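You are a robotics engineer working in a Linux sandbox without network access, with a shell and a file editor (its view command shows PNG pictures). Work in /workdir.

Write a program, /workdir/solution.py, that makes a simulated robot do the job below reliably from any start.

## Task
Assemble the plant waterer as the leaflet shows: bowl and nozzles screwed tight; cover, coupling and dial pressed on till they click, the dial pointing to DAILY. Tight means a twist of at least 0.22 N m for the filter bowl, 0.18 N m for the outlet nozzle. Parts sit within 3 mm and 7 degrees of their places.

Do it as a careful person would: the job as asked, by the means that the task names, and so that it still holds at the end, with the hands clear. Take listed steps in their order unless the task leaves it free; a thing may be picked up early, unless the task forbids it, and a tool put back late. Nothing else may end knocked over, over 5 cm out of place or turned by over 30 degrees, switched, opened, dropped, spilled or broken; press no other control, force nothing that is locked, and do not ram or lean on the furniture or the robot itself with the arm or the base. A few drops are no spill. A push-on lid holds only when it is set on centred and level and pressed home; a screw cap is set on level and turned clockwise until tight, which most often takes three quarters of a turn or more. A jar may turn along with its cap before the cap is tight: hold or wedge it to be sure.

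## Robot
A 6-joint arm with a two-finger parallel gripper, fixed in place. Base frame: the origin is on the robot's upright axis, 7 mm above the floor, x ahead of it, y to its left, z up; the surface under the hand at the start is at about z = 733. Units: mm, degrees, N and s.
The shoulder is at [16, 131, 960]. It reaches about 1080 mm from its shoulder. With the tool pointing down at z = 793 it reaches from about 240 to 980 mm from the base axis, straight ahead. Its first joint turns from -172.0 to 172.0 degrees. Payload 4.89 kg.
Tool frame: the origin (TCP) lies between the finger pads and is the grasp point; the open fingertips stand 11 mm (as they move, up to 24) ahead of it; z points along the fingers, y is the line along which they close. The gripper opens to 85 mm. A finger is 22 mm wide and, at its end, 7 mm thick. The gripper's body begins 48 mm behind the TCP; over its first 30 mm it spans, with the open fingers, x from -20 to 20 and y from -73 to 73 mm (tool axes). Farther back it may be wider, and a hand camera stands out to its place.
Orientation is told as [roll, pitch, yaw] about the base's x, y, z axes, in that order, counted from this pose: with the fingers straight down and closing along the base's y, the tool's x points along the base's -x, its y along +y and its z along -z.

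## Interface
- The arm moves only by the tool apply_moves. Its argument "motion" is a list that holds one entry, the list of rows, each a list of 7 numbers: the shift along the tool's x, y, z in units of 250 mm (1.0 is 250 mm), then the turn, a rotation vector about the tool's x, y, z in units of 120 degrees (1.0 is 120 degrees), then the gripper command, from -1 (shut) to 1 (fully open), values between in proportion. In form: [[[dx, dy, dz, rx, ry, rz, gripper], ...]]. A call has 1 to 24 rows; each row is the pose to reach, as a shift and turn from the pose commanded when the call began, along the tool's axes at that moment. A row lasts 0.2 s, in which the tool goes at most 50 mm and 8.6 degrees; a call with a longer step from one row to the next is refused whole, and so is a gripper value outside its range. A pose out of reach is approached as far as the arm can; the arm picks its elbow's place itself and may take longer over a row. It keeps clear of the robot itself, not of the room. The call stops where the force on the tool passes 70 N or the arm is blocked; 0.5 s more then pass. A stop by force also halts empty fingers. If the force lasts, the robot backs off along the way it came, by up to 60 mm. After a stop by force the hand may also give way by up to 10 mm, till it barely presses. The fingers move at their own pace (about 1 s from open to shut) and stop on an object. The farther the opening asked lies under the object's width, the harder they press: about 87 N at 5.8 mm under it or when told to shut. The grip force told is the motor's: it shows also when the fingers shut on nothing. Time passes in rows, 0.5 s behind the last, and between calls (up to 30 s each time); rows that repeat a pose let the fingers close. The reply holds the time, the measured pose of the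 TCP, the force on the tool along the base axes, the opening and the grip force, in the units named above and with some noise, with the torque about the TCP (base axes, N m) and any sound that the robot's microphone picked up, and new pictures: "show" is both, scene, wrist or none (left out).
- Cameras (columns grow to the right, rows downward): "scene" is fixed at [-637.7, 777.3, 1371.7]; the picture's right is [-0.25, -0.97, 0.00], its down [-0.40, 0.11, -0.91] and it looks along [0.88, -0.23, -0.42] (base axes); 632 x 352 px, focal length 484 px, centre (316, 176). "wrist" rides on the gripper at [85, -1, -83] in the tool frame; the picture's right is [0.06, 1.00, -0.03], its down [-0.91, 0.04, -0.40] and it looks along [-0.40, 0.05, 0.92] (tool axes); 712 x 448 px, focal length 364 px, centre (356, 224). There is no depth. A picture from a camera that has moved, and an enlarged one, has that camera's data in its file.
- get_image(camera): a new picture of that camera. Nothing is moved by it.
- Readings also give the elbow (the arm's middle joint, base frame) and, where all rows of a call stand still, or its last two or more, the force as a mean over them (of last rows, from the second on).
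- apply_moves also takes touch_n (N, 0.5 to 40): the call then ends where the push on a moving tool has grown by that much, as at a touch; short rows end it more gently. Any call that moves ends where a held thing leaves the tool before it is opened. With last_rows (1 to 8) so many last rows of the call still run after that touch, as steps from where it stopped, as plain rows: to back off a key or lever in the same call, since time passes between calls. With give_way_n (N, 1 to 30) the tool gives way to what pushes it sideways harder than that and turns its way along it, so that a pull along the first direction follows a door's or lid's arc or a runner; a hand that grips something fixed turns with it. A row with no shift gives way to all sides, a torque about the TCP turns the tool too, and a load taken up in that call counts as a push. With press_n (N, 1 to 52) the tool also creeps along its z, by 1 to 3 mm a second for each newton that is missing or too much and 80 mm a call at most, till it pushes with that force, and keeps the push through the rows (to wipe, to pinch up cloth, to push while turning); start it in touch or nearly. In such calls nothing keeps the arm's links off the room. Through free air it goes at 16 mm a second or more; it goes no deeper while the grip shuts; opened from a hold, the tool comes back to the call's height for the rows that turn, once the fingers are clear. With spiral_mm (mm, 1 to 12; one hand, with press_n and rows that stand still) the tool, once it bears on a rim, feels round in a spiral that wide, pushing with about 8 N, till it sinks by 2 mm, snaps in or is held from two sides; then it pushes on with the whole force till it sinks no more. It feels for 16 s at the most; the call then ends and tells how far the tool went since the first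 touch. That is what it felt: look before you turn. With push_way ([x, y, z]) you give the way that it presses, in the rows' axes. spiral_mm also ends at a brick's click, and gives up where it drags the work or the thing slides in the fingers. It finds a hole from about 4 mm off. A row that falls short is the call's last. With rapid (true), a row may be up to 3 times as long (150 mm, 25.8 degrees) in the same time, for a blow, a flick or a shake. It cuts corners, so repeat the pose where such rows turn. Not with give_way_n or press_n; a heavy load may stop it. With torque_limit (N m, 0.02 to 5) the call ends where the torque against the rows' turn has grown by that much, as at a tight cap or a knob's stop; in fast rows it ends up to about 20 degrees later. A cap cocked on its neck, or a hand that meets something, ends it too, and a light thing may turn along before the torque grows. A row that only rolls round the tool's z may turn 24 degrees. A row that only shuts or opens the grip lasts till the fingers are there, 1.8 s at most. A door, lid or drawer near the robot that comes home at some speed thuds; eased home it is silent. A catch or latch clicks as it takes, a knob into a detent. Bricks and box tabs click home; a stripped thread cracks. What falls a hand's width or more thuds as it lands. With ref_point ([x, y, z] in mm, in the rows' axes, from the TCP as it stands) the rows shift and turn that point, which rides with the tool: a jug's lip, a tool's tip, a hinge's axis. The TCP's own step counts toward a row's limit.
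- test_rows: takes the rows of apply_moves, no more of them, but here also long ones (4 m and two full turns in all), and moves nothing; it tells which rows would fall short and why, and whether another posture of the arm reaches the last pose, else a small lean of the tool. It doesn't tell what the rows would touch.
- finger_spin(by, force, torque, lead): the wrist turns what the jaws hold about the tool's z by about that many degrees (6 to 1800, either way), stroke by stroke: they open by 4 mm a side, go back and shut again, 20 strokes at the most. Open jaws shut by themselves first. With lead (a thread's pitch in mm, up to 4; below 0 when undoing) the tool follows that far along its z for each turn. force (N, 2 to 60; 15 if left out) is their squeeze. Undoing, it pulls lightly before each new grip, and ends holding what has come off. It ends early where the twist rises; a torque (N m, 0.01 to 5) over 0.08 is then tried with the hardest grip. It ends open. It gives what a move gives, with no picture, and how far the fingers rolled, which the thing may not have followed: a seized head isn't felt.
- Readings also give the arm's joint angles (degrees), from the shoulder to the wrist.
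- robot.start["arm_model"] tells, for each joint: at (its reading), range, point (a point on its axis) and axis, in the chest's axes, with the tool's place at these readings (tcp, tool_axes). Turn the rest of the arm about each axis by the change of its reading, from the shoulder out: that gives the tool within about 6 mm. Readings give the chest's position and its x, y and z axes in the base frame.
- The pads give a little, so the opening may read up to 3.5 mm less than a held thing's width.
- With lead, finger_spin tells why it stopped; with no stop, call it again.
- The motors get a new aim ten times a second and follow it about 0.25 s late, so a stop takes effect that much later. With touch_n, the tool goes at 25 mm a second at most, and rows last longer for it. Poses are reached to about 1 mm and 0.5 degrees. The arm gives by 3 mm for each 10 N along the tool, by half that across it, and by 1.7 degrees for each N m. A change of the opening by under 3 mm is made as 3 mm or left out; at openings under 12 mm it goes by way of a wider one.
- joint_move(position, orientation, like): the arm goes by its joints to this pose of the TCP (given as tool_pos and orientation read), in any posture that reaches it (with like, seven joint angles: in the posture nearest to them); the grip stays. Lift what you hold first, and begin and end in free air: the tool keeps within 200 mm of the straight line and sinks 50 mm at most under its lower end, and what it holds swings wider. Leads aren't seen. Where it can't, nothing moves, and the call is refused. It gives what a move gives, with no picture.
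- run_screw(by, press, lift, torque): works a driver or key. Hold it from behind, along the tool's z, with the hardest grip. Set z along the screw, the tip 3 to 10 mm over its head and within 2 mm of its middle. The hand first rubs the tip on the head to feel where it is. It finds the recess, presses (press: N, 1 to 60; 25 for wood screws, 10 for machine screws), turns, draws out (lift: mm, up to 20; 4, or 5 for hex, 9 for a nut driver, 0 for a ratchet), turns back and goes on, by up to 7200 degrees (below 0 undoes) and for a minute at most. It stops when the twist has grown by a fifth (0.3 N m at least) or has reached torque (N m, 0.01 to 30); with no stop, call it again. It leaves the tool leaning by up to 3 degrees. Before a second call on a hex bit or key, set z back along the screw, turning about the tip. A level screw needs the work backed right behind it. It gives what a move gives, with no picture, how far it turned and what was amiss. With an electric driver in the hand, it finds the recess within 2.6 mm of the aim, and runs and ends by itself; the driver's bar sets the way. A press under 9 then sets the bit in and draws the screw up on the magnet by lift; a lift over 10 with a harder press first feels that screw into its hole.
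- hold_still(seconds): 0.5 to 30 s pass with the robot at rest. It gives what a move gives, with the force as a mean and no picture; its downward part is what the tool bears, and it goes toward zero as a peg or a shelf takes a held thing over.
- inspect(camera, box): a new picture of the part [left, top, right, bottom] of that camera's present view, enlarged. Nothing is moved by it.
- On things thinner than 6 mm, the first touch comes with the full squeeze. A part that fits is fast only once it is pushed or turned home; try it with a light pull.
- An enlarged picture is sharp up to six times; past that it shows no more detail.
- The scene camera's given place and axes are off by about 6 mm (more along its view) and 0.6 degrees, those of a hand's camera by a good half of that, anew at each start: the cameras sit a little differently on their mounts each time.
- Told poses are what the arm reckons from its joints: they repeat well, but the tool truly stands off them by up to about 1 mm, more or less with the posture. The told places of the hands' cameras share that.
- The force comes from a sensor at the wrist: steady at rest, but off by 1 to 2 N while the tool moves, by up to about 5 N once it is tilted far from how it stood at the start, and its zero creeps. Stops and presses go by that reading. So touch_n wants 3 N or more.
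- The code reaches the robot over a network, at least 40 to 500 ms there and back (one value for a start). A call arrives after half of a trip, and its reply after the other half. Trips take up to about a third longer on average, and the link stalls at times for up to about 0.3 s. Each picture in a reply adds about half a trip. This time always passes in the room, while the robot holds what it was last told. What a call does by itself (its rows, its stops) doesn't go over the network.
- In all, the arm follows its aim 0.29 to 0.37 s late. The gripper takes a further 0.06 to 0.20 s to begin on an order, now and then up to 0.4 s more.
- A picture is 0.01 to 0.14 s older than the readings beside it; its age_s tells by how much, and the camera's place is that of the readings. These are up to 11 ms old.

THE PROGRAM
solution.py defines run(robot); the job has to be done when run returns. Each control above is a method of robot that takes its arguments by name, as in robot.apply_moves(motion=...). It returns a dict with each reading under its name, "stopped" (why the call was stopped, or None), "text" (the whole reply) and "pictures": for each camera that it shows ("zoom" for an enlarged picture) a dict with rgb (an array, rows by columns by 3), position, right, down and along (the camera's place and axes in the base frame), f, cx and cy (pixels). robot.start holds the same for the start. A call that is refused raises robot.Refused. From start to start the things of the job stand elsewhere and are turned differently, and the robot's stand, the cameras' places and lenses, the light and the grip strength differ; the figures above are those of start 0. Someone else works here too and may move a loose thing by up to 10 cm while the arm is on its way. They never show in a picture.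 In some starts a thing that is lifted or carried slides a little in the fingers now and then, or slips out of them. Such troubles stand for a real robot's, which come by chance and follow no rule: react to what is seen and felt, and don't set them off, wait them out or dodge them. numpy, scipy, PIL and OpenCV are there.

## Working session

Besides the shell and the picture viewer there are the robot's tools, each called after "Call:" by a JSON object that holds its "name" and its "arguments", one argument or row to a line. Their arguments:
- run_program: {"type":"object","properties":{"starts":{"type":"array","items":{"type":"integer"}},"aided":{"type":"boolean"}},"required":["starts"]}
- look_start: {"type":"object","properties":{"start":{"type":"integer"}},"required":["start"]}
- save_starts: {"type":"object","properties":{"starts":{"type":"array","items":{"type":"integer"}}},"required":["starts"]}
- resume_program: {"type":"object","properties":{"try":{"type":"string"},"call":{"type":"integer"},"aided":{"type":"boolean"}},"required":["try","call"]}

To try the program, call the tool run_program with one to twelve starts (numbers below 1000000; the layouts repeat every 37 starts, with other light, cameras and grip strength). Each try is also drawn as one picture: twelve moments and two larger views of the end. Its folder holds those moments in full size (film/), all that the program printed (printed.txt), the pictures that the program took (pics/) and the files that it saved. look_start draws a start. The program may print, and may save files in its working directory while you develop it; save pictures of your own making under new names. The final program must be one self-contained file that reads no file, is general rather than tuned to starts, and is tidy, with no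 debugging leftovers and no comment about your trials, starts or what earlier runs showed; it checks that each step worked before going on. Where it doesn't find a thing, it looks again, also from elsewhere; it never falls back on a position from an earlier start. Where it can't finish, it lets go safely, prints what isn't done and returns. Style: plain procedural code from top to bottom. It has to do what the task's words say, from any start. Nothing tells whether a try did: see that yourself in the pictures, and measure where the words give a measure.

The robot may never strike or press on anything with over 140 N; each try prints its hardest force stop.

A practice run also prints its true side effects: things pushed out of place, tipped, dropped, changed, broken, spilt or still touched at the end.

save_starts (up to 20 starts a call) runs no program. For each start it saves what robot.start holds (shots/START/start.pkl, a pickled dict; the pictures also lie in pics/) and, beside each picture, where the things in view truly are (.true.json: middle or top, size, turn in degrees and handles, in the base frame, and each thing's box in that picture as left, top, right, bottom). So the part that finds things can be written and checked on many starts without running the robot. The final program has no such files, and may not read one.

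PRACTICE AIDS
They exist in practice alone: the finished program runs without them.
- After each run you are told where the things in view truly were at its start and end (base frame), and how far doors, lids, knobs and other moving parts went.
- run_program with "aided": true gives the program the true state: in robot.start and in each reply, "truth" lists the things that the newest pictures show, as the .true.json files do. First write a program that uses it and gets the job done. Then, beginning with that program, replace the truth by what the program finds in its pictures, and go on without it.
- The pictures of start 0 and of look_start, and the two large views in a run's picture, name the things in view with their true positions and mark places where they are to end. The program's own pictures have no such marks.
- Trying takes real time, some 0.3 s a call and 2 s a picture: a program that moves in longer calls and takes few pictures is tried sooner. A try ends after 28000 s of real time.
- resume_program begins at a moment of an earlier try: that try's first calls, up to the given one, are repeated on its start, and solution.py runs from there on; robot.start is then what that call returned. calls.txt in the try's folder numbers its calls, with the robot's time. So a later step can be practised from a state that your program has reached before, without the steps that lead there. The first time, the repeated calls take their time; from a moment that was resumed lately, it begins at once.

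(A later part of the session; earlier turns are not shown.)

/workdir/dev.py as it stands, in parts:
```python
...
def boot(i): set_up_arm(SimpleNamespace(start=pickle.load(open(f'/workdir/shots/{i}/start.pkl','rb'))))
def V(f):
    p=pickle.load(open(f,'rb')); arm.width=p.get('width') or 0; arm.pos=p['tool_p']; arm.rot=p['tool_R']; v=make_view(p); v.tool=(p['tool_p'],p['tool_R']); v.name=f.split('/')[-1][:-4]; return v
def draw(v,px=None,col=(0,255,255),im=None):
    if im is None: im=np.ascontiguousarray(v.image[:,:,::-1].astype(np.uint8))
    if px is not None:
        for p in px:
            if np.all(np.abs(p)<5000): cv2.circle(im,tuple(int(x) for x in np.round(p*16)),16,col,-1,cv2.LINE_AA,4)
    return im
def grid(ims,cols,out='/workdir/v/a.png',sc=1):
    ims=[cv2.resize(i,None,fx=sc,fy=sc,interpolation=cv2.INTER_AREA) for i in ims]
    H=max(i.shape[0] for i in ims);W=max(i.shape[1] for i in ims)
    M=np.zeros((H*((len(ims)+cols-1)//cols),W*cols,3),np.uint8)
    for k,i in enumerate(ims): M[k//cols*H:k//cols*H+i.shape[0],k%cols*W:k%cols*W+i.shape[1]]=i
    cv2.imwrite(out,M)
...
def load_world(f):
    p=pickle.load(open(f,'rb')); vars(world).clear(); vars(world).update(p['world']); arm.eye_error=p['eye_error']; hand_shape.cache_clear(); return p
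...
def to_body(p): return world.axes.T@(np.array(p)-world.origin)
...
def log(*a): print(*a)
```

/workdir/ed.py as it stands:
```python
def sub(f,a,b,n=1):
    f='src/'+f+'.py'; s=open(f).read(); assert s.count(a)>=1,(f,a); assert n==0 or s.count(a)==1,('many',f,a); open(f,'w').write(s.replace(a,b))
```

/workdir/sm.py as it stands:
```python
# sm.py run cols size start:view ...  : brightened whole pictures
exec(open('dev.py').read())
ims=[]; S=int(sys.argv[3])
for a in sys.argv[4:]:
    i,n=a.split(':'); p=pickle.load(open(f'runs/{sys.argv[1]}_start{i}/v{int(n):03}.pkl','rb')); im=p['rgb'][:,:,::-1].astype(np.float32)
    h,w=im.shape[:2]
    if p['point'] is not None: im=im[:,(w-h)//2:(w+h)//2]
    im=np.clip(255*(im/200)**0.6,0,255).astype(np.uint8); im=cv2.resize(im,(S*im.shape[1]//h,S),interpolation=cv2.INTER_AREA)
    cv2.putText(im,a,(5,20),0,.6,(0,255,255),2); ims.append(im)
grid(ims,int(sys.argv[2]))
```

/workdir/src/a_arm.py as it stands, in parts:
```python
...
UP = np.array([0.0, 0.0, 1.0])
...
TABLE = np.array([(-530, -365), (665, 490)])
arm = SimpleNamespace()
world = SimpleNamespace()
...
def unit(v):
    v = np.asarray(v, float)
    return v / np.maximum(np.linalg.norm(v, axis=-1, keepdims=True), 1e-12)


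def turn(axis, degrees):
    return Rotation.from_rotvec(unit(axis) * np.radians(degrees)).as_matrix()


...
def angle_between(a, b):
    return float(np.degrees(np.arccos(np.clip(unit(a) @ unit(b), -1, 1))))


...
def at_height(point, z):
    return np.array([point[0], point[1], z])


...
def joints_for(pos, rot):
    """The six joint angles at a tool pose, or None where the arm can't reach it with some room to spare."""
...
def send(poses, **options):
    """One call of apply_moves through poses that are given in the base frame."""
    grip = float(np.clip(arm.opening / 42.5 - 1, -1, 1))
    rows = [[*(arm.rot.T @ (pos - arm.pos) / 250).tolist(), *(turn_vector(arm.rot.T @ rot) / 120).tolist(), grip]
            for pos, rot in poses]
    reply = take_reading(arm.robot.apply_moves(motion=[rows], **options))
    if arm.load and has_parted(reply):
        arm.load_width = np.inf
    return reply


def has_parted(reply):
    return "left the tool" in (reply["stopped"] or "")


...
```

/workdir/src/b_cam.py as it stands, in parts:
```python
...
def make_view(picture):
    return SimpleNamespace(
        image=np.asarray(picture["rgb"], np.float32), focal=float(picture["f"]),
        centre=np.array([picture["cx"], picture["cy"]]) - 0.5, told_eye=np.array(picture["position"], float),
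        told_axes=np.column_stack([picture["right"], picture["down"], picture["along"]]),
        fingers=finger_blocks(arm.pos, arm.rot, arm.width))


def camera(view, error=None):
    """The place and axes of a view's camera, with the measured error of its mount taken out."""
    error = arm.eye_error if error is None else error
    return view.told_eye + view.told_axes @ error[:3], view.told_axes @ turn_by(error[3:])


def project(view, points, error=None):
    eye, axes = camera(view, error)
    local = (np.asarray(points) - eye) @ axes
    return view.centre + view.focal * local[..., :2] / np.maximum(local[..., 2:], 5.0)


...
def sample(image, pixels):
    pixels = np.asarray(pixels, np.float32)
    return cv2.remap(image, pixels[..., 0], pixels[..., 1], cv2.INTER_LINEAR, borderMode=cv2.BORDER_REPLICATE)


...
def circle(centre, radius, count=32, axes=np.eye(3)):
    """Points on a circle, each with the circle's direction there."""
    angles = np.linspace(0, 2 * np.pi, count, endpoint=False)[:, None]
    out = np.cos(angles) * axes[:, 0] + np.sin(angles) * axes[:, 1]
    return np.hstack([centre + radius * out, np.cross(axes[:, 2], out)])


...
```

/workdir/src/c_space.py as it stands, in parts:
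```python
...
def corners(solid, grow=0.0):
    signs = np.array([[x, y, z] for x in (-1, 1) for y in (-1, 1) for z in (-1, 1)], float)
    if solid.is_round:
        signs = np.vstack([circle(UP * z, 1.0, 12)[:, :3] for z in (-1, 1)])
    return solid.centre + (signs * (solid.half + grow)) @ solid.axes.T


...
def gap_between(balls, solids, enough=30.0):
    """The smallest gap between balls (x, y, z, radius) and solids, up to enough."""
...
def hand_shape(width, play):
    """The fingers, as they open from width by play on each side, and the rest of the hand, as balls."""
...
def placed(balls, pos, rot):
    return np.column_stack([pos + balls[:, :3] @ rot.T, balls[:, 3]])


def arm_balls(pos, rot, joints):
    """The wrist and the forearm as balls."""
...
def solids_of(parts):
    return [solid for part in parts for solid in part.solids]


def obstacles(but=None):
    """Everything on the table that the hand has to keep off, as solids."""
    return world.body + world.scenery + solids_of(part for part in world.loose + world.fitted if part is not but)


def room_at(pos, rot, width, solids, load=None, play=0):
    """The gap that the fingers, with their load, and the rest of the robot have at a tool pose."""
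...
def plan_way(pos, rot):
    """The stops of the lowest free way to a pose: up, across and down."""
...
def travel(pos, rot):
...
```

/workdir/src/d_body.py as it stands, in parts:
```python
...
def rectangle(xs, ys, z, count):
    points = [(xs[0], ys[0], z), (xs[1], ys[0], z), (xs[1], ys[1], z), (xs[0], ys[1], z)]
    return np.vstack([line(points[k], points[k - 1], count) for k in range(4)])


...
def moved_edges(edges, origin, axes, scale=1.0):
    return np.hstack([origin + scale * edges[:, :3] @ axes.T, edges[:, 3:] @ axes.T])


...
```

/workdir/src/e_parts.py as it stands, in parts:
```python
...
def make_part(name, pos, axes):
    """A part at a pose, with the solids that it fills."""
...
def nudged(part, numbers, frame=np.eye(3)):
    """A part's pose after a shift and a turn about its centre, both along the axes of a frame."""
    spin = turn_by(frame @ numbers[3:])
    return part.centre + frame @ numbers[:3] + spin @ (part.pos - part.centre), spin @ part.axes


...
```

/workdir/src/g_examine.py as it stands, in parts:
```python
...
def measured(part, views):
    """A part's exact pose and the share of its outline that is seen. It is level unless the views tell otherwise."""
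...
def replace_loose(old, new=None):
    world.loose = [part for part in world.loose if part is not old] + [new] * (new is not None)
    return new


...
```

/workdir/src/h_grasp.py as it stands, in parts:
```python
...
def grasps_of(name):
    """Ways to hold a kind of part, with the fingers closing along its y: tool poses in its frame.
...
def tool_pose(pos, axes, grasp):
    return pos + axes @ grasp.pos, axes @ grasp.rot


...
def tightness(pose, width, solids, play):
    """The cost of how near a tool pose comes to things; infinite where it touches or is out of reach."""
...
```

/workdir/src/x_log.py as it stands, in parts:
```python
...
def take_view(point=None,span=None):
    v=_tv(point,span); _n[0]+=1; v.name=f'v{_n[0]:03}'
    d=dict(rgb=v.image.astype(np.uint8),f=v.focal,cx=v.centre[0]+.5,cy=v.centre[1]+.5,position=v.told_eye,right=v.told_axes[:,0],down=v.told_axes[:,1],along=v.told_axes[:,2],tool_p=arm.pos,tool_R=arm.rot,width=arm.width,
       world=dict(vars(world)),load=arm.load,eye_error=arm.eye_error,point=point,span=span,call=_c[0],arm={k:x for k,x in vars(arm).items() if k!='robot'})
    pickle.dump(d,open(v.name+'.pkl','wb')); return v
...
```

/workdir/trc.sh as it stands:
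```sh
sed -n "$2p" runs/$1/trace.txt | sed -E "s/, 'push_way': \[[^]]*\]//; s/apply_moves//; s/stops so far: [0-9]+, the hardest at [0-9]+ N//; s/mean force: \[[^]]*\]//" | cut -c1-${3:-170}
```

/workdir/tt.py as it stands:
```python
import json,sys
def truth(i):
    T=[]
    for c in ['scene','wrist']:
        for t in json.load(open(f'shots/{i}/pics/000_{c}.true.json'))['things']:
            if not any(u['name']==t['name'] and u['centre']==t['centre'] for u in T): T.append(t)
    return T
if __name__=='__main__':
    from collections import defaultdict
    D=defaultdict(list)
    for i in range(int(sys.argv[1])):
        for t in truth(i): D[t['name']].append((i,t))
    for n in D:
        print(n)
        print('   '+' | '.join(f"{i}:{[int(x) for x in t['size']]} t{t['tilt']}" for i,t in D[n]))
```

```bash
cd /workdir && python - <<'E'
from ed import sub
sub('a_arm','''    arm.limits = np.array(model["range"])[[0, 1, 3, 4, 5, 6]]
''','''    arm.limits = np.array(model["range"])[[0, 1, 3, 4, 5, 6]]
    arm.limits[1, 0] = SHOULDER_MEETS_BODY
''')
sub('a_arm','''TRIES_PER_STEP = 5
''','''SHOULDER_MEETS_BODY = -11.0
TRIES_PER_STEP = 7
''')
sub('a_arm','''    if arm.load and has_parted(reply):
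''','''    if "out of reach" in reply["text"] and not reply["stopped"]:
        reply["stopped"] = "out of reach"
    if arm.load and has_parted(reply):
''')
sub('c_space','''    """The position, drawn toward the robot as far as the arm needs."""
    for share in np.linspace(0, 0.3, 16):
        nearer = pos + share * (at_height(arm.root, pos[2]) - pos)
        if joints_for(nearer, rot) is not None:
            return nearer
''','''    """The position, shifted toward the robot or away from it as far as the arm needs."""
    for share in sorted(np.linspace(-0.6, 0.3, 46), key=abs):
        shifted = pos + share * (at_height(arm.root, pos[2]) - pos)
        if joints_for(shifted, rot) is not None:
            return shifted
''')
sub('f_find','''(25, 32, 40, 8, 0, -8))]''','''(25, 32, 40, 8, 0, -10))]''')
sub('f_find','''            poses += [(pos, rot) for pos, rot in options
                      if min(room_at(pos, rot, 85, solids)) > 10 and np.linalg.norm((pos - arm.root)[:2]) > 340][:1]
''','''            poses += [pose for pose in options if min(room_at(*pose, 85, solids)) > 10][:1]
''')
sub('f_find','''        travel(*pose)
        views.append(take_view())
    world.loose''','''        if plan_way(*pose):
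            travel(*pose)
            views.append(take_view())
    world.loose''')
E
python t_cov.py new | cut -c1-60 | tail -3; cp v/a.png v/b.png
for x in "10 176,204" "9 182,210" "5 96,124"; do set -- $x; echo -- $1; awk -v r=$2 'BEGIN{split(r,a,",")}{n=$1+0} n>=a[1]&&n<=a[2]' runs/025_start$1/log.txt | grep -E "examine|pick|load" | head -4| cut -c1-110; done
```

```text
9 [ -23. -707.  226.] 40 [15, 15, 15, 15]
10 [  32. -599.  230.] 45 [15, 15, 15, 15]
11 [  51. -584.  225.] 50 [15, 15, 15, 15]
-- 10
176c590 pick lean0 hold17 low17.8 play4 c2.6+0.0+0.0 roll-0 pre [-0.2 0.2 0.0] sh0.85
195c646 examine cover m0.64 sh0.94 [-0.2 0.1 -0.1] z -0.1 tilt 0
196c650 pick lean0 hold17 low17.8 play4 c2.6+0.0+0.0 roll0 pre [-0.1 0.1 0.0] sh0.95
197c659   load [0.2 0.2 -0.3] [0.0 0.0 -0.1] sh1.00/1.00 f40  
-- 9
182c624 pick lean0 hold20 low17.2 play4 c2.1+0.0+0.1 roll0 pre [-0.1 -0.1 0.0] sh0.90
201c678 examine cover m0.70 sh0.98 [-0.6 -0.0 0.2] z 0.2 tilt 0
202c682 pick lean0 hold20 low17.2 play4 c2.2+0.0+0.1 roll0 pre [-0.0 -0.1 0.0] sh1.00
203c689   load [-0.2 -0.0 -0.3] [0.0 2.3 -0.1] sh0.91/0.91 f46  
-- 5
96c300 pick lean60 hold24 low5.9 play4 c2.3+0.0+0.0 roll-0 pre [-0.1 0.7 -0.0] sh0.83
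115c357 examine bowl m0.72 sh0.75 [0.1 -0.3 -1.0] z -1.0 tilt 0
116c362 pick lean0 hold24 low35.9 play4 c1.7+0.0+0.0 roll-0 pre [-0.3 0.2 -0.0] sh0.66
117c370   load [-2.7 -0.3 1.3] [0.2 -2.0 0.0] sh0.76/0.76 f51 SLID 
```

View /workdir/v/b.png

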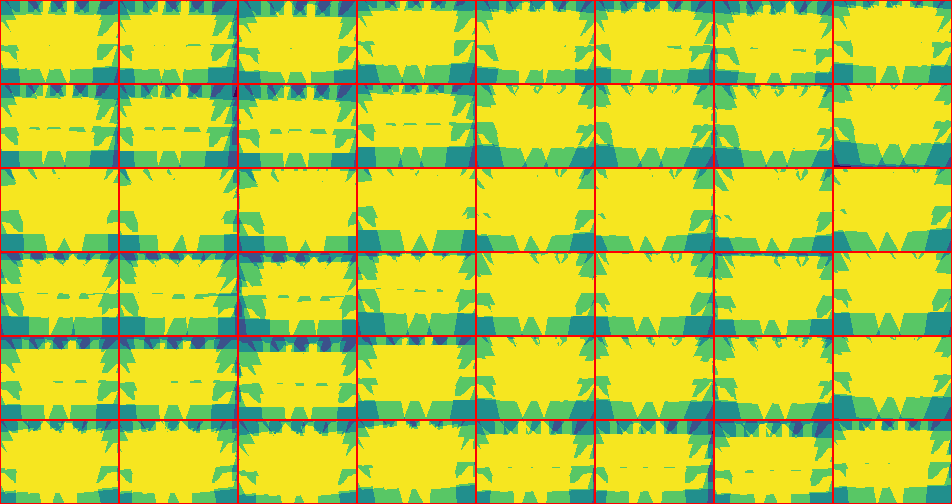

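```bash
cd /workdir && python sm.py 025 6 200 10:193 10:195 10:196 9:199 9:201 9:202 9:226 9:228 5:113 5:115 5:116 5:117
```

```text
(no output)
```

View /workdir/v/a.png

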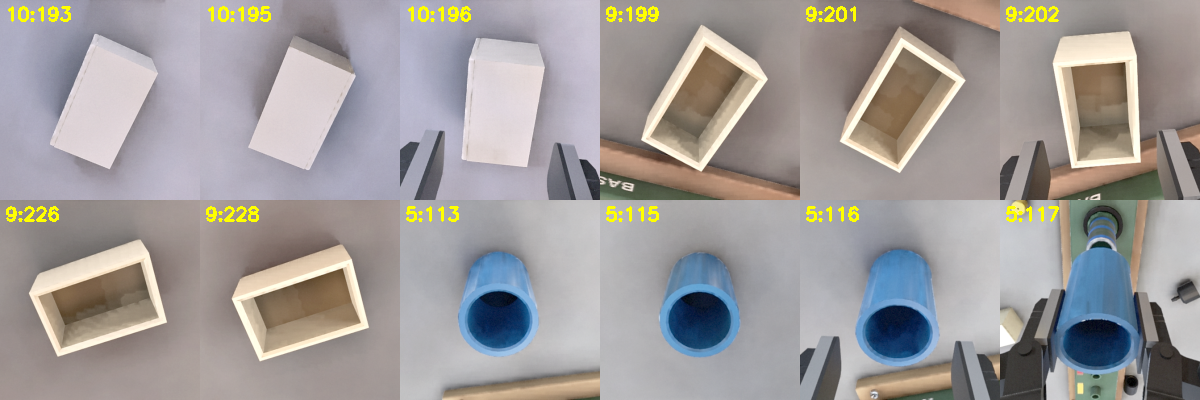

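```bash
cd /workdir && for x in "5 249,332" "9 386,470" "9 295,345" "5 517,555" "5 617,636" "5 748,770" "2 520,552" "10 310,335" "10 497,524"; do set -- $x; echo -- $1; awk -v r=$2 'BEGIN{split(r,a,",")}{n=$1+0} n>a[1]&&n<=a[2]' runs/025_start$1/log.txt | grep -E "examine|pick|touched|down|SETB|lift" | sed -E 's/c[0-9]+ / /; s/ play.*roll/ r/; s/ pre .*//; s/examine //; s/SETBACK the//; s/  */ /g; s/ dripper//' | cut -c1-70; done
```

```text
-- 5
268 blue m0.54 sh0.87 [0.3 -0.2 -1.1] z -0.6 tilt 75
269 pick lean60 hold8 low5.7 r-0
270 down [0.6 0.3 23.5]
274 blue m0.47 sh0.85 [26.5 7.6 -26.7] z 0.1 tilt 75
275 pick lean40 hold6 low4.9 r0
276 down [-1.4 1.3 16.5]
280 blue is not where it was
299 blue m0.80 sh0.94 [0.2 -0.1 -0.3] z -0.3 tilt 180
300 pick lean165 hold4 low13.4 r-0
301 down [-0.8 0.7 -1.4]
305 blue m0.65 sh0.94 [4.3 13.7 -3.3] z 0.3 tilt 75
306 pick lean60 hold8 low5.7 r0
307 down [0.2 -0.6 11.8]
311 blue m0.60 sh0.92 [5.5 -6.4 -15.6] z -0.3 tilt 75
312 pick lean60 hold8 low5.7 r0
312 touched [0.4 0.5 15.2]
312 fingers met something on their way to the blue
331 blue m0.76 sh0.88 [-0.2 0.3 0.4] z 0.1 tilt 75
332 pick lean60 hold8 low5.7 r-0
332 touched [-0.1 -0.5 13.9]
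332 fingers met something on their way to the blue
-- 9
405 red m0.81 sh0.95 [-0.1 0.0 -0.3] z -0.3 tilt 180
406 pick lean165 hold4 low13.8 r-0
407 down [-0.0 -0.6 28.2]
411 red m0.64 sh0.92 [7.6 12.5 -32.6] z 0.2 tilt 75
412 pick lean60 hold8 low6.1 r-0
412 red is not where it was
431 red m0.75 sh0.93 [0.0 0.0 -0.5] z -0.4 tilt 74
432 pick lean60 hold8 low6.1 r0
432 red is not where it was
451 red m0.79 sh0.90 [0.1 0.0 0.1] z -0.3 tilt 75
452 pick lean60 hold8 low6.1 r-0
453 down [0.4 -0.1 17.4]
457 red m0.61 sh0.93 [13.7 -18.5 -21.2] z -0.2 tilt 75
458 pick lean60 hold8 low6.1 r-0
459 down [-0.3 -0.0 17.8]
463 red m0.73 sh0.92 [13.0 11.8 -20.9] z -0.2 tilt 90
464 pick lean90 hold8 low-1.1 r-0
465 down [0.1 -0.2 -0.3]
469 red m0.65 sh0.80 [-2.2 3.5 0.6] z 0.3 tilt 90
470 pick lean60 hold6 low3.3 r-0
470 touched [0.1 -0.4 27.0]
470 fingers met something on their way to the red
-- 9
314 blue m0.80 sh0.98 [-0.4 -0.1 -0.5] z -0.5 tilt 180
315 pick lean165 hold4 low13.8 r0
316 down [-0.7 0.1 31.1]
320 blue is not where it was
339 blue m0.75 sh0.92 [-0.2 -0.2 -0.3] z -0.3 tilt 90
340 pick lean60 hold6 low3.3 r-0
341 down [-0.1 -0.0 15.0]
345 blue is not where it was
-- 5
536 nozzle m0.81 sh0.92 [0.4 -0.0 0.6] z 0.6 tilt 0
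536 fingers can't get at the nozzle
555 nozzle m0.82 sh0.91 [0.4 -0.3 0.3] z 0.3 tilt 0
555 fingers can't get at the nozzle
-- 5
636 nozzle m0.82 sh0.87 [0.7 0.0 0.4] z 0.4 tilt 0
636 fingers can't get at the nozzle
-- 5
767 dial m0.72 sh0.88 [0.1 -0.6 0.3] z 0.3 tilt 0
768 pick lean10 hold11 low2.3 r-0
768 touched [1.0 0.0 19.6]
768 fingers met something on their way to the dial
-- 2
522 dial m0.74 sh0.90 [-0.4 -0.1 0.3] z 0.3 tilt 0
523 pick lean0 hold12 low3.3 r0
531 coupling m0.67 sh0.88 [-0.6 0.7 0.7] z 0.7 tilt 90
532 pick lean60 hold13 low5.9 r10
532 coupling is not where it was
551 coupling m0.66 sh0.85 [-1.2 0.1 0.8] z 0.8 tilt 90
551 fingers can't get at the coupling
-- 10
329 yellow m0.77 sh0.91 [-0.4 0.4 0.1] z 0.1 tilt 90
330 pick lean60 hold5 low2.4 r-0
331 down [0.6 -0.0 25.8]
335 yellow is not where it was
-- 10
516 nozzle m0.58 sh0.82 [0.1 0.2 0.7] z -0.8 tilt 85
517 pick lean60 hold12 low3.3 r0
518 down [0.2 -0.8 1.6]
522 nozzle m0.71 sh0.93 [0.2 0.2 -2.1] z -0.4 tilt 0
523 pick lean0 hold16 low4.6 r0
523 lift [-0.1 0.2 45.1] [-1.1 -0.7 -0.4] -18.098138505943613 0.9
524 nozzle did not come along
```

```bash
cd /workdir && f(){ c=$(grep -E "^$2c[0-9]+ +($3)" runs/025_start$1/log.txt | head -1 | sed -E 's/^[0-9]+c([0-9]+).*/\1/'); echo "-- $1:$2"; awk -v c=$c '$1>=c-2&&$1<=c+1' runs/025_start$1/trace.txt | grep -v inspect | sed -E "s/apply_moves//; s/mean force.*//; s/; the commanded.*//; s/\{'touch_n': ([0-9.]+)\}/T\1/; s/, /,/g" | cut -c1-190; }; f 5 270 down; f 5 312 touched; f 9 316 down; f 9 453 down; f 5 768 touched; python sm.py 025 6 200 5:270 5:312 9:316 9:412 5:768 2:532 5:534 5:636 10:523 9:470 2:549 2:551
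```

```text
-- 5:270
883   3 [278.2,620.1,792.8] [0.4,59.8,-49.1] [1.1,-0.1,-0.6] [0.15,0.21,0.05] 14.4 42.6 
885  T4 11 [278.6,620.2,786.2] [0.5,59.8,-49.0] [1.0,0.5,0.7] [0.16,0.21,-0.02] 14.4 42.4 stopped in row 5: the force on the tool changed by as much as was asked
886   3 [277.8,619.4,786.2] [0.4,59.8,-49.1] [1.1,0.0,-0.2] [0.1,0.18,0.05] 22.8 0.0 
-- 5:312
1017   5 [257.8,639.9,808.9] [-0.2,-14.9,118.7] [1.7,-0.7,-0.4] [0.16,0.28,0.03] 23.2 0.1 
1018  T4.0 20 [258.1,640.0,779.5] [-0.2,-14.9,118.6] [1.4,-0.5,-0.5] [0.11,0.25,0.03] 23.2 0.1 stopped in row 15: the force on the tool changed by as much as was asked
1019   5 [256.7,639.7,809.6] [-0.2,-14.9,118.7] [1.2,-0.1,-0.8] [0.07,0.21,-0.01] 23.2 0.1 
-- 9:316
1079   6 [601.1,234.5,795.6] [-0.3,34.9,23.3] [2.3,1.0,5.8] [0.07,-0.01,-0.01] 14.8 29.6 
1081  T4 11 [600.9,234.5,794.8] [-0.1,35.3,23.4] [0.7,0.9,1.4] [0.0,-0.02,0.03] 14.8 29.8 stopped in row 3: the force on the tool changed by as much as was asked
1082   3 [599.7,234.1,795.0] [0.3,35.6,23.7] [0.7,0.3,1.8] [0.09,-0.04,-0.01] 23.7 0.1 
-- 9:453
1489   3 [607.6,220.5,792.4] [0.5,59.6,-34.8] [0.7,0.3,3.0] [-0.13,-0.26,0.05] 14.8 46.3 
1491  T4 11 [607.9,220.2,780.2] [-0.6,60.0,-35.7] [-0.1,0.9,1.9] [-0.09,-0.2,0.05] 14.8 46.6 stopped in row 7: the force on the tool changed by as much as was asked
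1492   3 [608.0,220.1,780.3] [-0.6,60.0,-35.7] [0.1,0.9,2.1] [-0.1,-0.21,0.06] 23.7 0.0 
-- 5:768
2284   5 [667.8,499.4,808.7] [0.1,9.7,45.8] [0.5,-0.8,1.1] [0.1,0.07,-0.02] 36.9 0.1 
2285   5 [668.9,499.8,808.5] [0.1,9.7,45.8] [0.7,0.1,0.8] [0.0,0.09,-0.01] 36.9 0.1 
2286  T4.0 21 [669.4,500.1,782.9] [0.1,9.7,45.8] [0.6,-0.5,2.1] [0.1,0.1,-0.01] 36.9 0.0 stopped in row 14: the force on the tool changed by as much as was asked
2287   5 [667.7,499.5,807.9] [0.1,9.7,45.8] [1.0,-0.7,0.6] [0.08,0.14,-0.05] 36.9 0.0 
```

View /workdir/v/a.png

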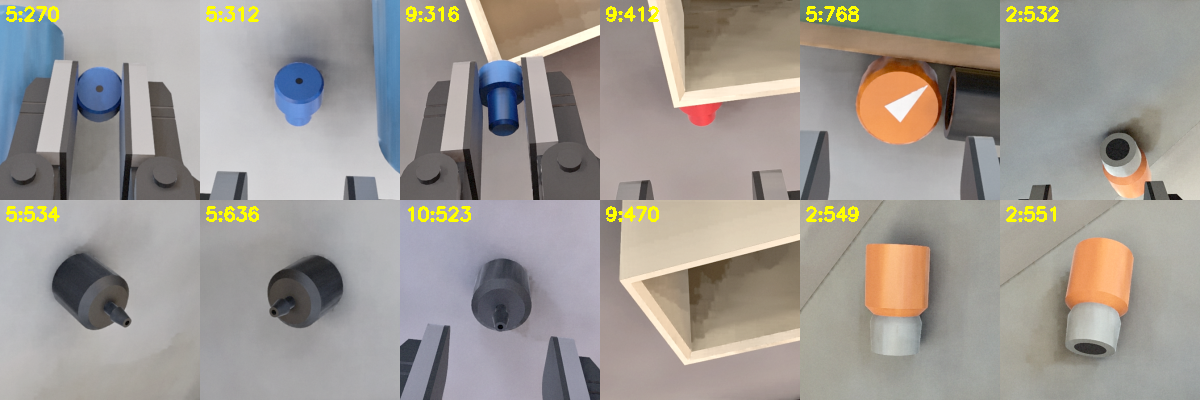

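```bash
cd /workdir && cat >> dev.py <<'E'
def at_view(run,i,n):
    boot(i); p=load_world(f'runs/{run}_start{i}/v{n:03}.pkl'); arm.pos,arm.rot,arm.width=p['tool_p'],p['tool_R'],p['width']; grasps_of.cache_clear()
    world.loose=[make_part(q.name,q.pos,q.axes) for q in world.loose]; return p
def plan_map(k=.35):
    im=np.full((int(900*k),int(1260*k),3),255,np.uint8)
    for s in world.scenery+world.body+solids_of(world.loose+world.fitted):
        c=(corners(s)-world.origin)@world.axes; h=c[:,2].max()
        cv2.fillConvexPoly(im,cv2.convexHull(np.int32((c[:,:2]*(1,-1)+(560,510))*k)),(0,0,200) if h<100 else (int(max(60,230-h/3)),)*3)
    return im
E
cat > /tmp/e.py <<'E'
exec(open('dev.py').read())
ims=[]
for i,n in ((5,536),(5,636),(5,713),(2,551)):
    p=at_view('025',i,n)
    print(i,n,None if p['point'] is None else (to_body(p['point']).round(),round(np.linalg.norm((p['point']-arm.root)[:2]))),[to_body(q.centre).round() for q in world.loose if q.name=='nozzle']); ims.append(plan_map(.25))
grid(ims,4)
E
python /tmp/e.py
```

```text
5 536 (array([-195.,  316.,   18.]), 1084) [array([-141.,  178.,   12.]), array([-195.,  316.,   18.]), array([ 31., 115.,  12.])]
5 636 (array([-195.,  316.,   18.]), 1084) [array([-141.,  178.,   12.]), array([-195.,  316.,   18.])]
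5 713 None []
2 551 (array([624.,  -8.,  14.]), 812) []
```

View /workdir/v/a.png

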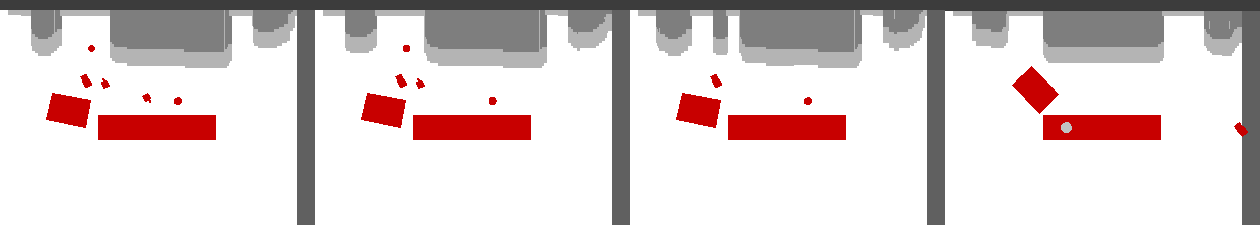

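```bash
cd /workdir && cat > /tmp/e.py <<'E'
exec(open('dev.py').read())
p=at_view('025',5,536); part=min(world.loose,key=lambda q:np.linalg.norm(q.centre-p['point'])); sol=obstacles(but=part)
R={}
for g in grasps_of('nozzle'):
    for y in range(0,360,10):
        pose=tool_pose(part.pos,part.axes@turn(UP,y),g)
        if joints_for(*pose) is not None and g.lean<70: R.setdefault(g.lean,[]).append((tightness(pose,g.width,sol,2),)+tuple(room_at(*pose,g.width,sol)))
for k,v in R.items(): v=np.array(v); print(k,len(v),v[:,0].min(),v[:,1].max(),v[:,2].max())
print([(q.name,round(np.linalg.norm(q.centre-part.centre))) for q in world.loose])
ims=[]
for i,n in ((2,22),(2,23)):
    p=at_view('025',i,n); v=V(f'runs/025_start{i}/v{n:03}.pkl')
    pts=[world.origin+world.axes@(665,y,0) for y in range(-380,490,20)]
    ims.append(draw(v,project(v,np.array(pts)),(0,0,255)))
grid(ims,2,sc=.8)
E
python /tmp/e.py
```

```text
50 17 inf -1.0 -1.0
60 60 inf -1.0 -1.0
[('rack', 264), ('coupling', 132), ('nozzle', 149), ('nozzle', 0), ('nozzle', 303), ('dial', 404)]
```

View /workdir/v/a.png

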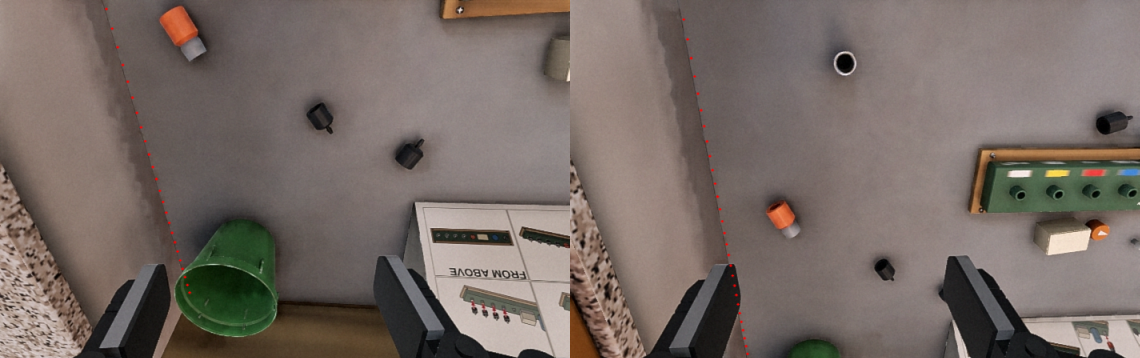

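```bash
cd /workdir && cat > /tmp/e.py <<'E'
exec(open('dev.py').read())
L=[]
def add(v,px):
    eye,ax=camera(v); r=ax@np.array([*((np.array(px)-v.centre)/v.focal),1]); e=to_body(eye); r=world.axes.T@r; n=unit([r[2],-r[0]]); L.append((*n,n@e[[0,2]]))
at_view('025',2,22); v=V('runs/025_start2/v022.pkl'); add(v,(0,165/.8)); add(v,(95/.8,310/.8))
v=V('runs/025_start2/v023.pkl'); add(v,(1,163/.8)); add(v,(45/.8,305/.8))
for i,px in ((4,(1230-632,106)),(5,(560,428-352)),(10,(1200-632,462-352))):
    at_view('021',i,30); arm.eye_error=np.zeros(6); add(make_view(arm.robot.start['pictures']['scene']),px)
L=np.array(L); s=np.linalg.lstsq(L[:,:2],L[:,2],rcond=None)[0]; print(s,L[:,:2]@s-L[:,2])
p=at_view('025',5,536); part=min(world.loose,key=lambda q:np.linalg.norm(q.centre-p['point'])); sol=obstacles(but=part)
seen=set()
for g in grasps_of('nozzle'):
    for y in range(0,360,10):
        pose=tool_pose(part.pos,part.axes@turn(UP,y),g); j=joints_for(*pose)
        if j is not None and g.lean<70 and pose[1][2,0]>0 and (g.lean,y) not in seen:
            seen.add((g.lean,y)); h=placed(hand_shape(round(g.width),2)[1],*pose); a=arm_balls(*pose,j)
            print(g.lean,y,j.round(),np.array([gap_between(b,s) for b in (h,a) for s in (world.scenery,solids_of(world.loose))]).round(),(a[:,2]-a[:,3]).min().round()-round(world.table),joints_for(pose[0]+45*UP,pose[1]) is not None)
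E
python /tmp/e.py
```

```text
[665.11 194.57] [ -5.2  -15.19   4.43  10.48 -10.33  10.72   5.74]
50 250 [ 47.  94.  10. 153.  77. 169.] [-8. 16. 30. 27.] 29.0 True
60 250 [ 47.  96.  15. 169.  74. 171.] [-4. -4. 30. -3.] -22.0 True
```

```bash
cd /workdir && cat > /tmp/e.py <<'E'
exec(open('dev.py').read())
for n in (523,540,555,572,596):
    p=at_view('025',10,n); print(n,p['call'],[to_body(q.centre).round() for q in world.loose if q.name=='nozzle'])
print(to_body([758,659,871]),[ (to_body(s.centre)-s.half).round()[:2] for s in world.scenery[::2] if s.half[0]>60])
E
python /tmp/e.py; sh trc.sh 025_start10 1709,1714 230; grep -E "^(539|554|569|584)c" runs/025_start10/log.txt | grep survey;  grep -h "heard" runs/025_start10/trace.txt | sed -E 's/^([0-9]+).*heard:/\1/; s/\|.*//' | grep -v snap | tail -8
```

```text
523 1707 [array([-1., 16., 47.]), array([ 411., -150.,   17.])]
540 1762 [array([308., -91.,  18.]), array([-9., 17., 47.])]
555 1809 [array([308., -91.,  18.]), array([-35.,   1.,  47.])]
572 1855 [array([308., -91.,  18.])]
596 1924 []
[ 54.43 361.11 141.04] [array([-315.,  450.]), array([ 45., 250.]), array([295., 450.]), array([ 630., -900.])]
1715   5 [644.1, 46.3, 929.6] [-0.2, -0.1, -0.1] [-1.1, -0.7, -1.1] [0.11, -0.14, 0.05] 31.9 0.1 
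1716   3 [644.1, 46.3, 929.6] [-0.2, -0.1, -0.1] [-1.1, -0.5, -1.0] [0.09, -0.15, 0.06] 85.1 0.0 
1717   5 [644.2, 46.1, 1040.3] [-0.2, -0.1, -0.1] [-1.3, -0.6, -0.9] [0.1, -0.16, 0.04] 85.1 0.1 
1718   23 [308.0, 793.9, 1040.1] [0.0, 0.3, 44.6] [-1.2, -0.6, -0.6] [0.08, -0.14, 0.08] 85.1 0.1 
1719 get_image  
1720   8 [464.2, 638.0, 1039.8] [0.2, 0.3, 44.7] [-1.3, -0.3, -0.2] [0.06, -0.15, 0.08] 85.1 0.1 
539c1754 survey 5 of 5
554c1798 survey 5 of 5
569c1842 survey 4 of 4
584c1882 survey 4 of 4
466 thud
599 thud
823 thud 
824 thud, thud, thud
876 thud
```

```bash
cd /workdir && python - <<'E'
from ed import sub
sub('f_find','((0, 150), (65, 310))]','((0, 150), (90, 230), (150, 310))]')
sub('f_find','''    boxes += [((TABLE[1, 0] - 35, 900), (-900, 900), (0, 400)), ((-900, 900), (TABLE[1, 1] - 20, 900), (0, 1500))]
''','''    boxes += [((TABLE[1, 0] - nearer, 900), (-900, 900), (low, 400)) for nearer, low in ((0, 0), (15, 170), (35, 230))]
    boxes += [((-900, 900), (TABLE[1, 1] - 20, 900), (0, 1500))]
''')
sub('i_handle','''    cost = 0.1 * np.linalg.norm(spots - part.centre, axis=1) - np.minimum(room, 110) + 0.3 * cramped
''','''    near_edge = (world.origin - spots) @ world.axes[:, 1]
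    cost = 0.1 * np.linalg.norm(spots - part.centre, axis=1) - np.minimum(room, 110) + 0.3 * (cramped + near_edge)
''')
sub('j_fit','''        if plan or abs(part.axes[2, 2]) < 0.5:
            break
    return plan
''','''        if plan:
            return plan
    return None
''')
sub('j_fit','''    for (slant, lift), yaw in product(((0, 0), (25, 0), (40, 0), (35, 10)), (180 * top_first, 90, 0)):
''','''    ways = [(0, 0)] + [(25, 0), (40, 0), (35, 10)] * round(abs(part.axes[2, 2]))
    for (slant, lift), yaw in product(ways, (180, 90, 0) if top_first else (0, 90, 180)):
''')
sub('j_fit','part.centre) < 130:','part.centre) < 200:')
sub('g_examine','''def measured(part, views):
    """A part's exact pose and the share of its outline that is seen. It is level unless the views tell otherwise."""
    others = obstacles(but=part)
''','''def measured(part, views, others):
    """A part's exact pose and the share of its outline that is seen. It is level unless the views tell otherwise."""
''')
sub('k_steps','seen, share = measured(part, views)','seen, share = measured(part, views, obstacles())')
sub('k_steps','z * UP, axes), views)','z * UP, axes), views, obstacles())')
sub('g_examine','''def levelled(part):''','''def rolled(part, degrees):
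    """The part, turned about its own x through its centre."""
    return make_part(part.name, *nudged(part, np.array([0, 0, 0, degrees, 0, 0]), part.axes))


def levelled(part):''')
E
cat > t_flip.py <<'E'
exec(open('dev.py').read())
R={}
for d in sorted(glob.glob('runs/02[245]_start*')):
    run,i=d[5:8],int(d[14:])
    for l in open(d+'/log.txt'):
        m=re.match(r'(\d+)c\d+ examine (.*) m0',l)
        if not m or m[2] in('seal','screen','cover'): continue
        n=int(m[1])
        try: pt=pickle.load(open(f'{d}/v{n:03}.pkl','rb'))['point']; at_view(run,i,n+1)
        except Exception: continue
        part=min((q for q in world.loose if q.name==m[2]),key=lambda q:np.linalg.norm(q.centre-pt)); vs=[V(f'{d}/v{k:03}.pkl') for k in (n-2,n)]
        o=obstacles(but=part); a=measured(part,vs,o)[1]; b=measured(rolled(part,180),vs,o)[1]
        R.setdefault(m[2].split()[-1],[]).append((round(b-a,2),round(a,2),f'{run}.{i}:{n}'))
for k,v in R.items(): print(k,len(v),sorted(v)[::-1][:6])
E
OMP_NUM_THREADS=1 python t_flip.py
```

```text
bowl 34 [(0.06, 0.7, '024.11:56'), (0.05, 0.73, '022.3:56'), (0.05, 0.72, '025.9:102'), (0.05, 0.72, '025.10:81'), (0.05, 0.7, '025.10:113'), (0.04, 0.74, '024.6:56')]
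battery 49 [(0.03, 0.72, '024.10:96'), (0.01, 0.79, '024.10:80'), (0.01, 0.78, '024.10:194'), (0.01, 0.76, '024.10:154'), (0.0, 0.9, '024.11:65'), (-0.01, 0.9, '025.10:122')]
dripper 94 [(-0.3, 0.88, '025.2:247'), (-0.31, 0.8, '025.9:469'), (-0.32, 0.89, '025.2:293'), (-0.33, 0.92, '025.9:457'), (-0.35, 0.92, '025.2:206'), (-0.35, 0.89, '025.5:268')]
nozzle 118 [(-0.23, 0.47, '025.10:416'), (-0.28, 0.88, '022.4:168'), (-0.29, 0.86, '022.4:153'), (-0.29, 0.81, '024.8:185'), (-0.29, 0.79, '024.0:149'), (-0.31, 0.91, '025.2:428')]
dial 21 [(-0.04, 0.85, '025.9:710'), (-0.04, 0.84, '024.8:200'), (-0.04, 0.82, '025.10:632'), (-0.05, 0.86, '024.7:205'), (-0.06, 0.89, '024.0:224'), (-0.06, 0.87, '022.4:198')]
coupling 29 [(-0.28, 0.68, '024.7:220'), (-0.29, 0.84, '024.11:209'), (-0.3, 0.71, '025.5:858'), (-0.31, 0.76, '025.10:661'), (-0.31, 0.71, '024.8:215'), (-0.34, 0.84, '025.2:585')]
```

```bash
cd /workdir && grep -h "examine cover" runs/025_start10/log.txt | cut -c1-40; python sm.py 025 6 180 10:79 10:81 9:100 9:102 9:74 9:76 5:93 5:95 2:73 2:75 10:235 10:237
```

```text
175c585 examine cover m0.67 sh0.95 [0.2 
195c646 examine cover m0.64 sh0.94 [-0.2
237c783 examine cover m0.80 sh0.92 [0.1 
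```

View /workdir/v/a.png

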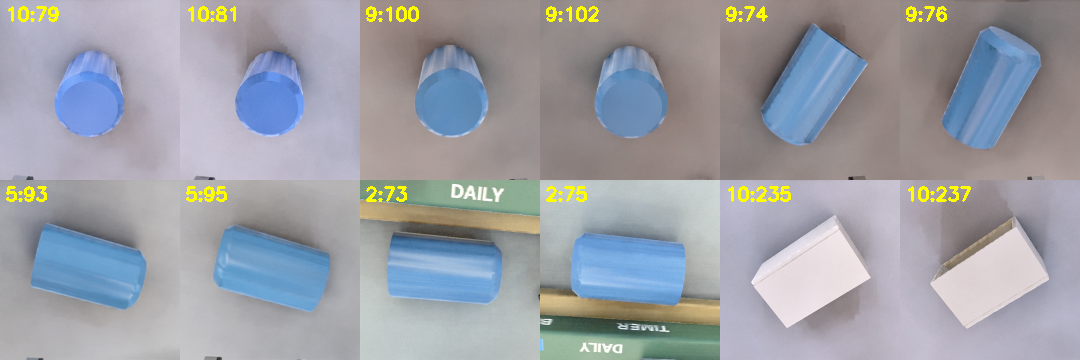

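```bash
cd /workdir && python - <<'E'
from ed import sub
sub('g_examine','''def levelled(part):''','''def mouth_darkness(part, views):
    """How much darker than its rim the mouth of the bowl or the cover looks; in between if it is out of sight."""
    facing, view = max(((unit(part.pos - camera(view)[0]) @ part.axes[:, 2], view) for view in views), key=lambda f: f[0])
    if facing < 0.2:
        return 0.14 + 0.01 * round(part.axes[2, 2])
    rim = rectangle((-29, 29), (-17, 17), 0, 8) if part.kind.boxes else circle(np.zeros(3), 19)
    rings = [moved_edges(rim, part.pos, part.axes, size * world.scale)[:, :3] for size in (1, 0.5)]
    outer, inner = np.percentile(sample(view.image, project(view, rings)).mean(axis=2), 65, axis=1)
    return np.log((outer + 10) / (inner + 10))


def with_mouth(part, views):
    """The part; if it is the bowl or the cover, whose outlines hardly tell it, with its foot at its open face."""
    rolls = {"bowl": (0, 180), "cover": (0, 90, 180, 270)}.get(part.name, (0,))
    if len(rolls)>1: log('  mouth',np.array([100*mouth_darkness(rolled(part,r),views) for r in rolls])) #DEV
    return max((rolled(part, roll) for roll in rolls), key=lambda part: mouth_darkness(part, views))


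def levelled(part):''')
sub('g_examine','''    exact, share = measured(replace_loose(part, found), close)
''','''    exact, share = measured(found, close, obstacles(but=part))
    turned = with_mouth(exact, close)
    if angle_between(turned.axes[:, 2], exact.axes[:, 2]) > 45:
        exact, share = measured(turned, close, obstacles(but=part))
''')
sub('g_examine','return replace_loose(found, exact)','return replace_loose(part, exact)')
sub('g_examine','''    pairs = [(a[0] + b[0], a[2], b[2]) for a, b in combinations(options, 2) if angle_between(a[1], b[1]) > 37]
''','''    faces = [face for face in (*part.axes.T[1:], *-part.axes.T[1:]) if face[2] > -0.7 and part.name == "cover"]
    pairs = [(a[0] + b[0] + sum(150 * max(min(a[1] @ face, b[1] @ face), -0.42) for face in faces), a[2], b[2])
             for a, b in combinations(options, 2) if angle_between(a[1], b[1]) > 37]
''')
sub('g_examine','''    """Two free tool poses from which the camera sees a part from near by, along well separated rays."""''','''    """Two free tool poses from which the camera sees a part from near by, along well separated rays.

    Of the cover they show, if they can, every face that may be its open one.
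    """''')
E
cat > t_flip.py <<'E'
exec(open('dev.py').read())
R={}
for d in sorted(glob.glob('runs/02[245]_start*')):
    run,i=d[5:8],int(d[14:])
    for l in open(d+'/log.txt'):
        m=re.match(r'(\d+)c\d+ examine (.*) m0',l)
        if not m or m[2] not in('bowl','cover'): continue
        n=int(m[1])
        try: pt=pickle.load(open(f'{d}/v{n:03}.pkl','rb'))['point']; at_view(run,i,n+1)
        except Exception: continue
        part=min((q for q in world.loose if q.name==m[2]),key=lambda q:np.linalg.norm(q.centre-pt)); vs=[V(f'{d}/v{k:03}.pkl') for k in (n-2,n)]
        v=[round(100*mouth_darkness(rolled(part,r),vs),3) for r in ((0,180) if m[2]=='bowl' else (0,90,180,270))]
        R.setdefault(m[2],[]).append('/'.join('.' if x in(13,14,15) else str(round(x)) for x in v)+(f'({i}:{n})' if np.argmax(v) else ''))
for k,v in R.items(): print(k,*v)
E
OMP_NUM_THREADS=1 python t_flip.py
```

```text
bowl ./. ./11 ./. ./2 ./. ./4 ./. ./28(0:56) ./. ./26(10:56) ./. ./31(11:56) ./. ./-6 ./. ./19(7:73) ./. ./-5 ./. ./25(10:81) ./. ./. ./6 ./. ./. ./9 ./. ./157(5:115) ./141(5:142) ./140(5:169) ./142(5:196) ./. ./. ./-2
cover ././3/. ././3/. ./3/4/4 ./8/2/3 ./1/3/9 ././5/. ././8/. ././2/. ././4/. ././3/. ././3/. ././3/. ././3/. ././2/. ././107/.(9:201) ./6/98/3(9:228) ./3/99/4(9:255) ./3/100/4(9:282)
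```

```bash
cd /workdir && sed -i 's/if facing < 0.2:/if facing < 0.08:/' src/g_examine.py && OMP_NUM_THREADS=1 python t_flip.py | tr ' ' '\n' | grep -v '^\./\.$' | tr '\n' ' '; sed -i 's/if facing < 0.08:/if facing < 0.2:/' src/g_examine.py
```

```text
bowl ./11 ./2 90/-11 ./4 ./28(0:56) ./26(10:56) ./31(11:56) ./-6 79/-1 ./19(7:73) 64/-32 ./-5 ./25(10:81) 64/6 ./6 76/-6 ./9 ./157(5:115) ./141(5:142) ./140(5:169) ./142(5:196) ./-39 78/-58 ./-2 cover ././3/. ././3/. ./3/4/4 ./8/2/3 ./1/3/9 ./5/5/5 ./2/8/3 ././2/. ./9/4/0 ././3/. ./6/3/32(10:237) ././3/. ././3/. ././2/. ./6/107/3(9:201) ./6/98/3(9:228) ./3/99/4(9:255) ./3/100/4(9:282) 
```

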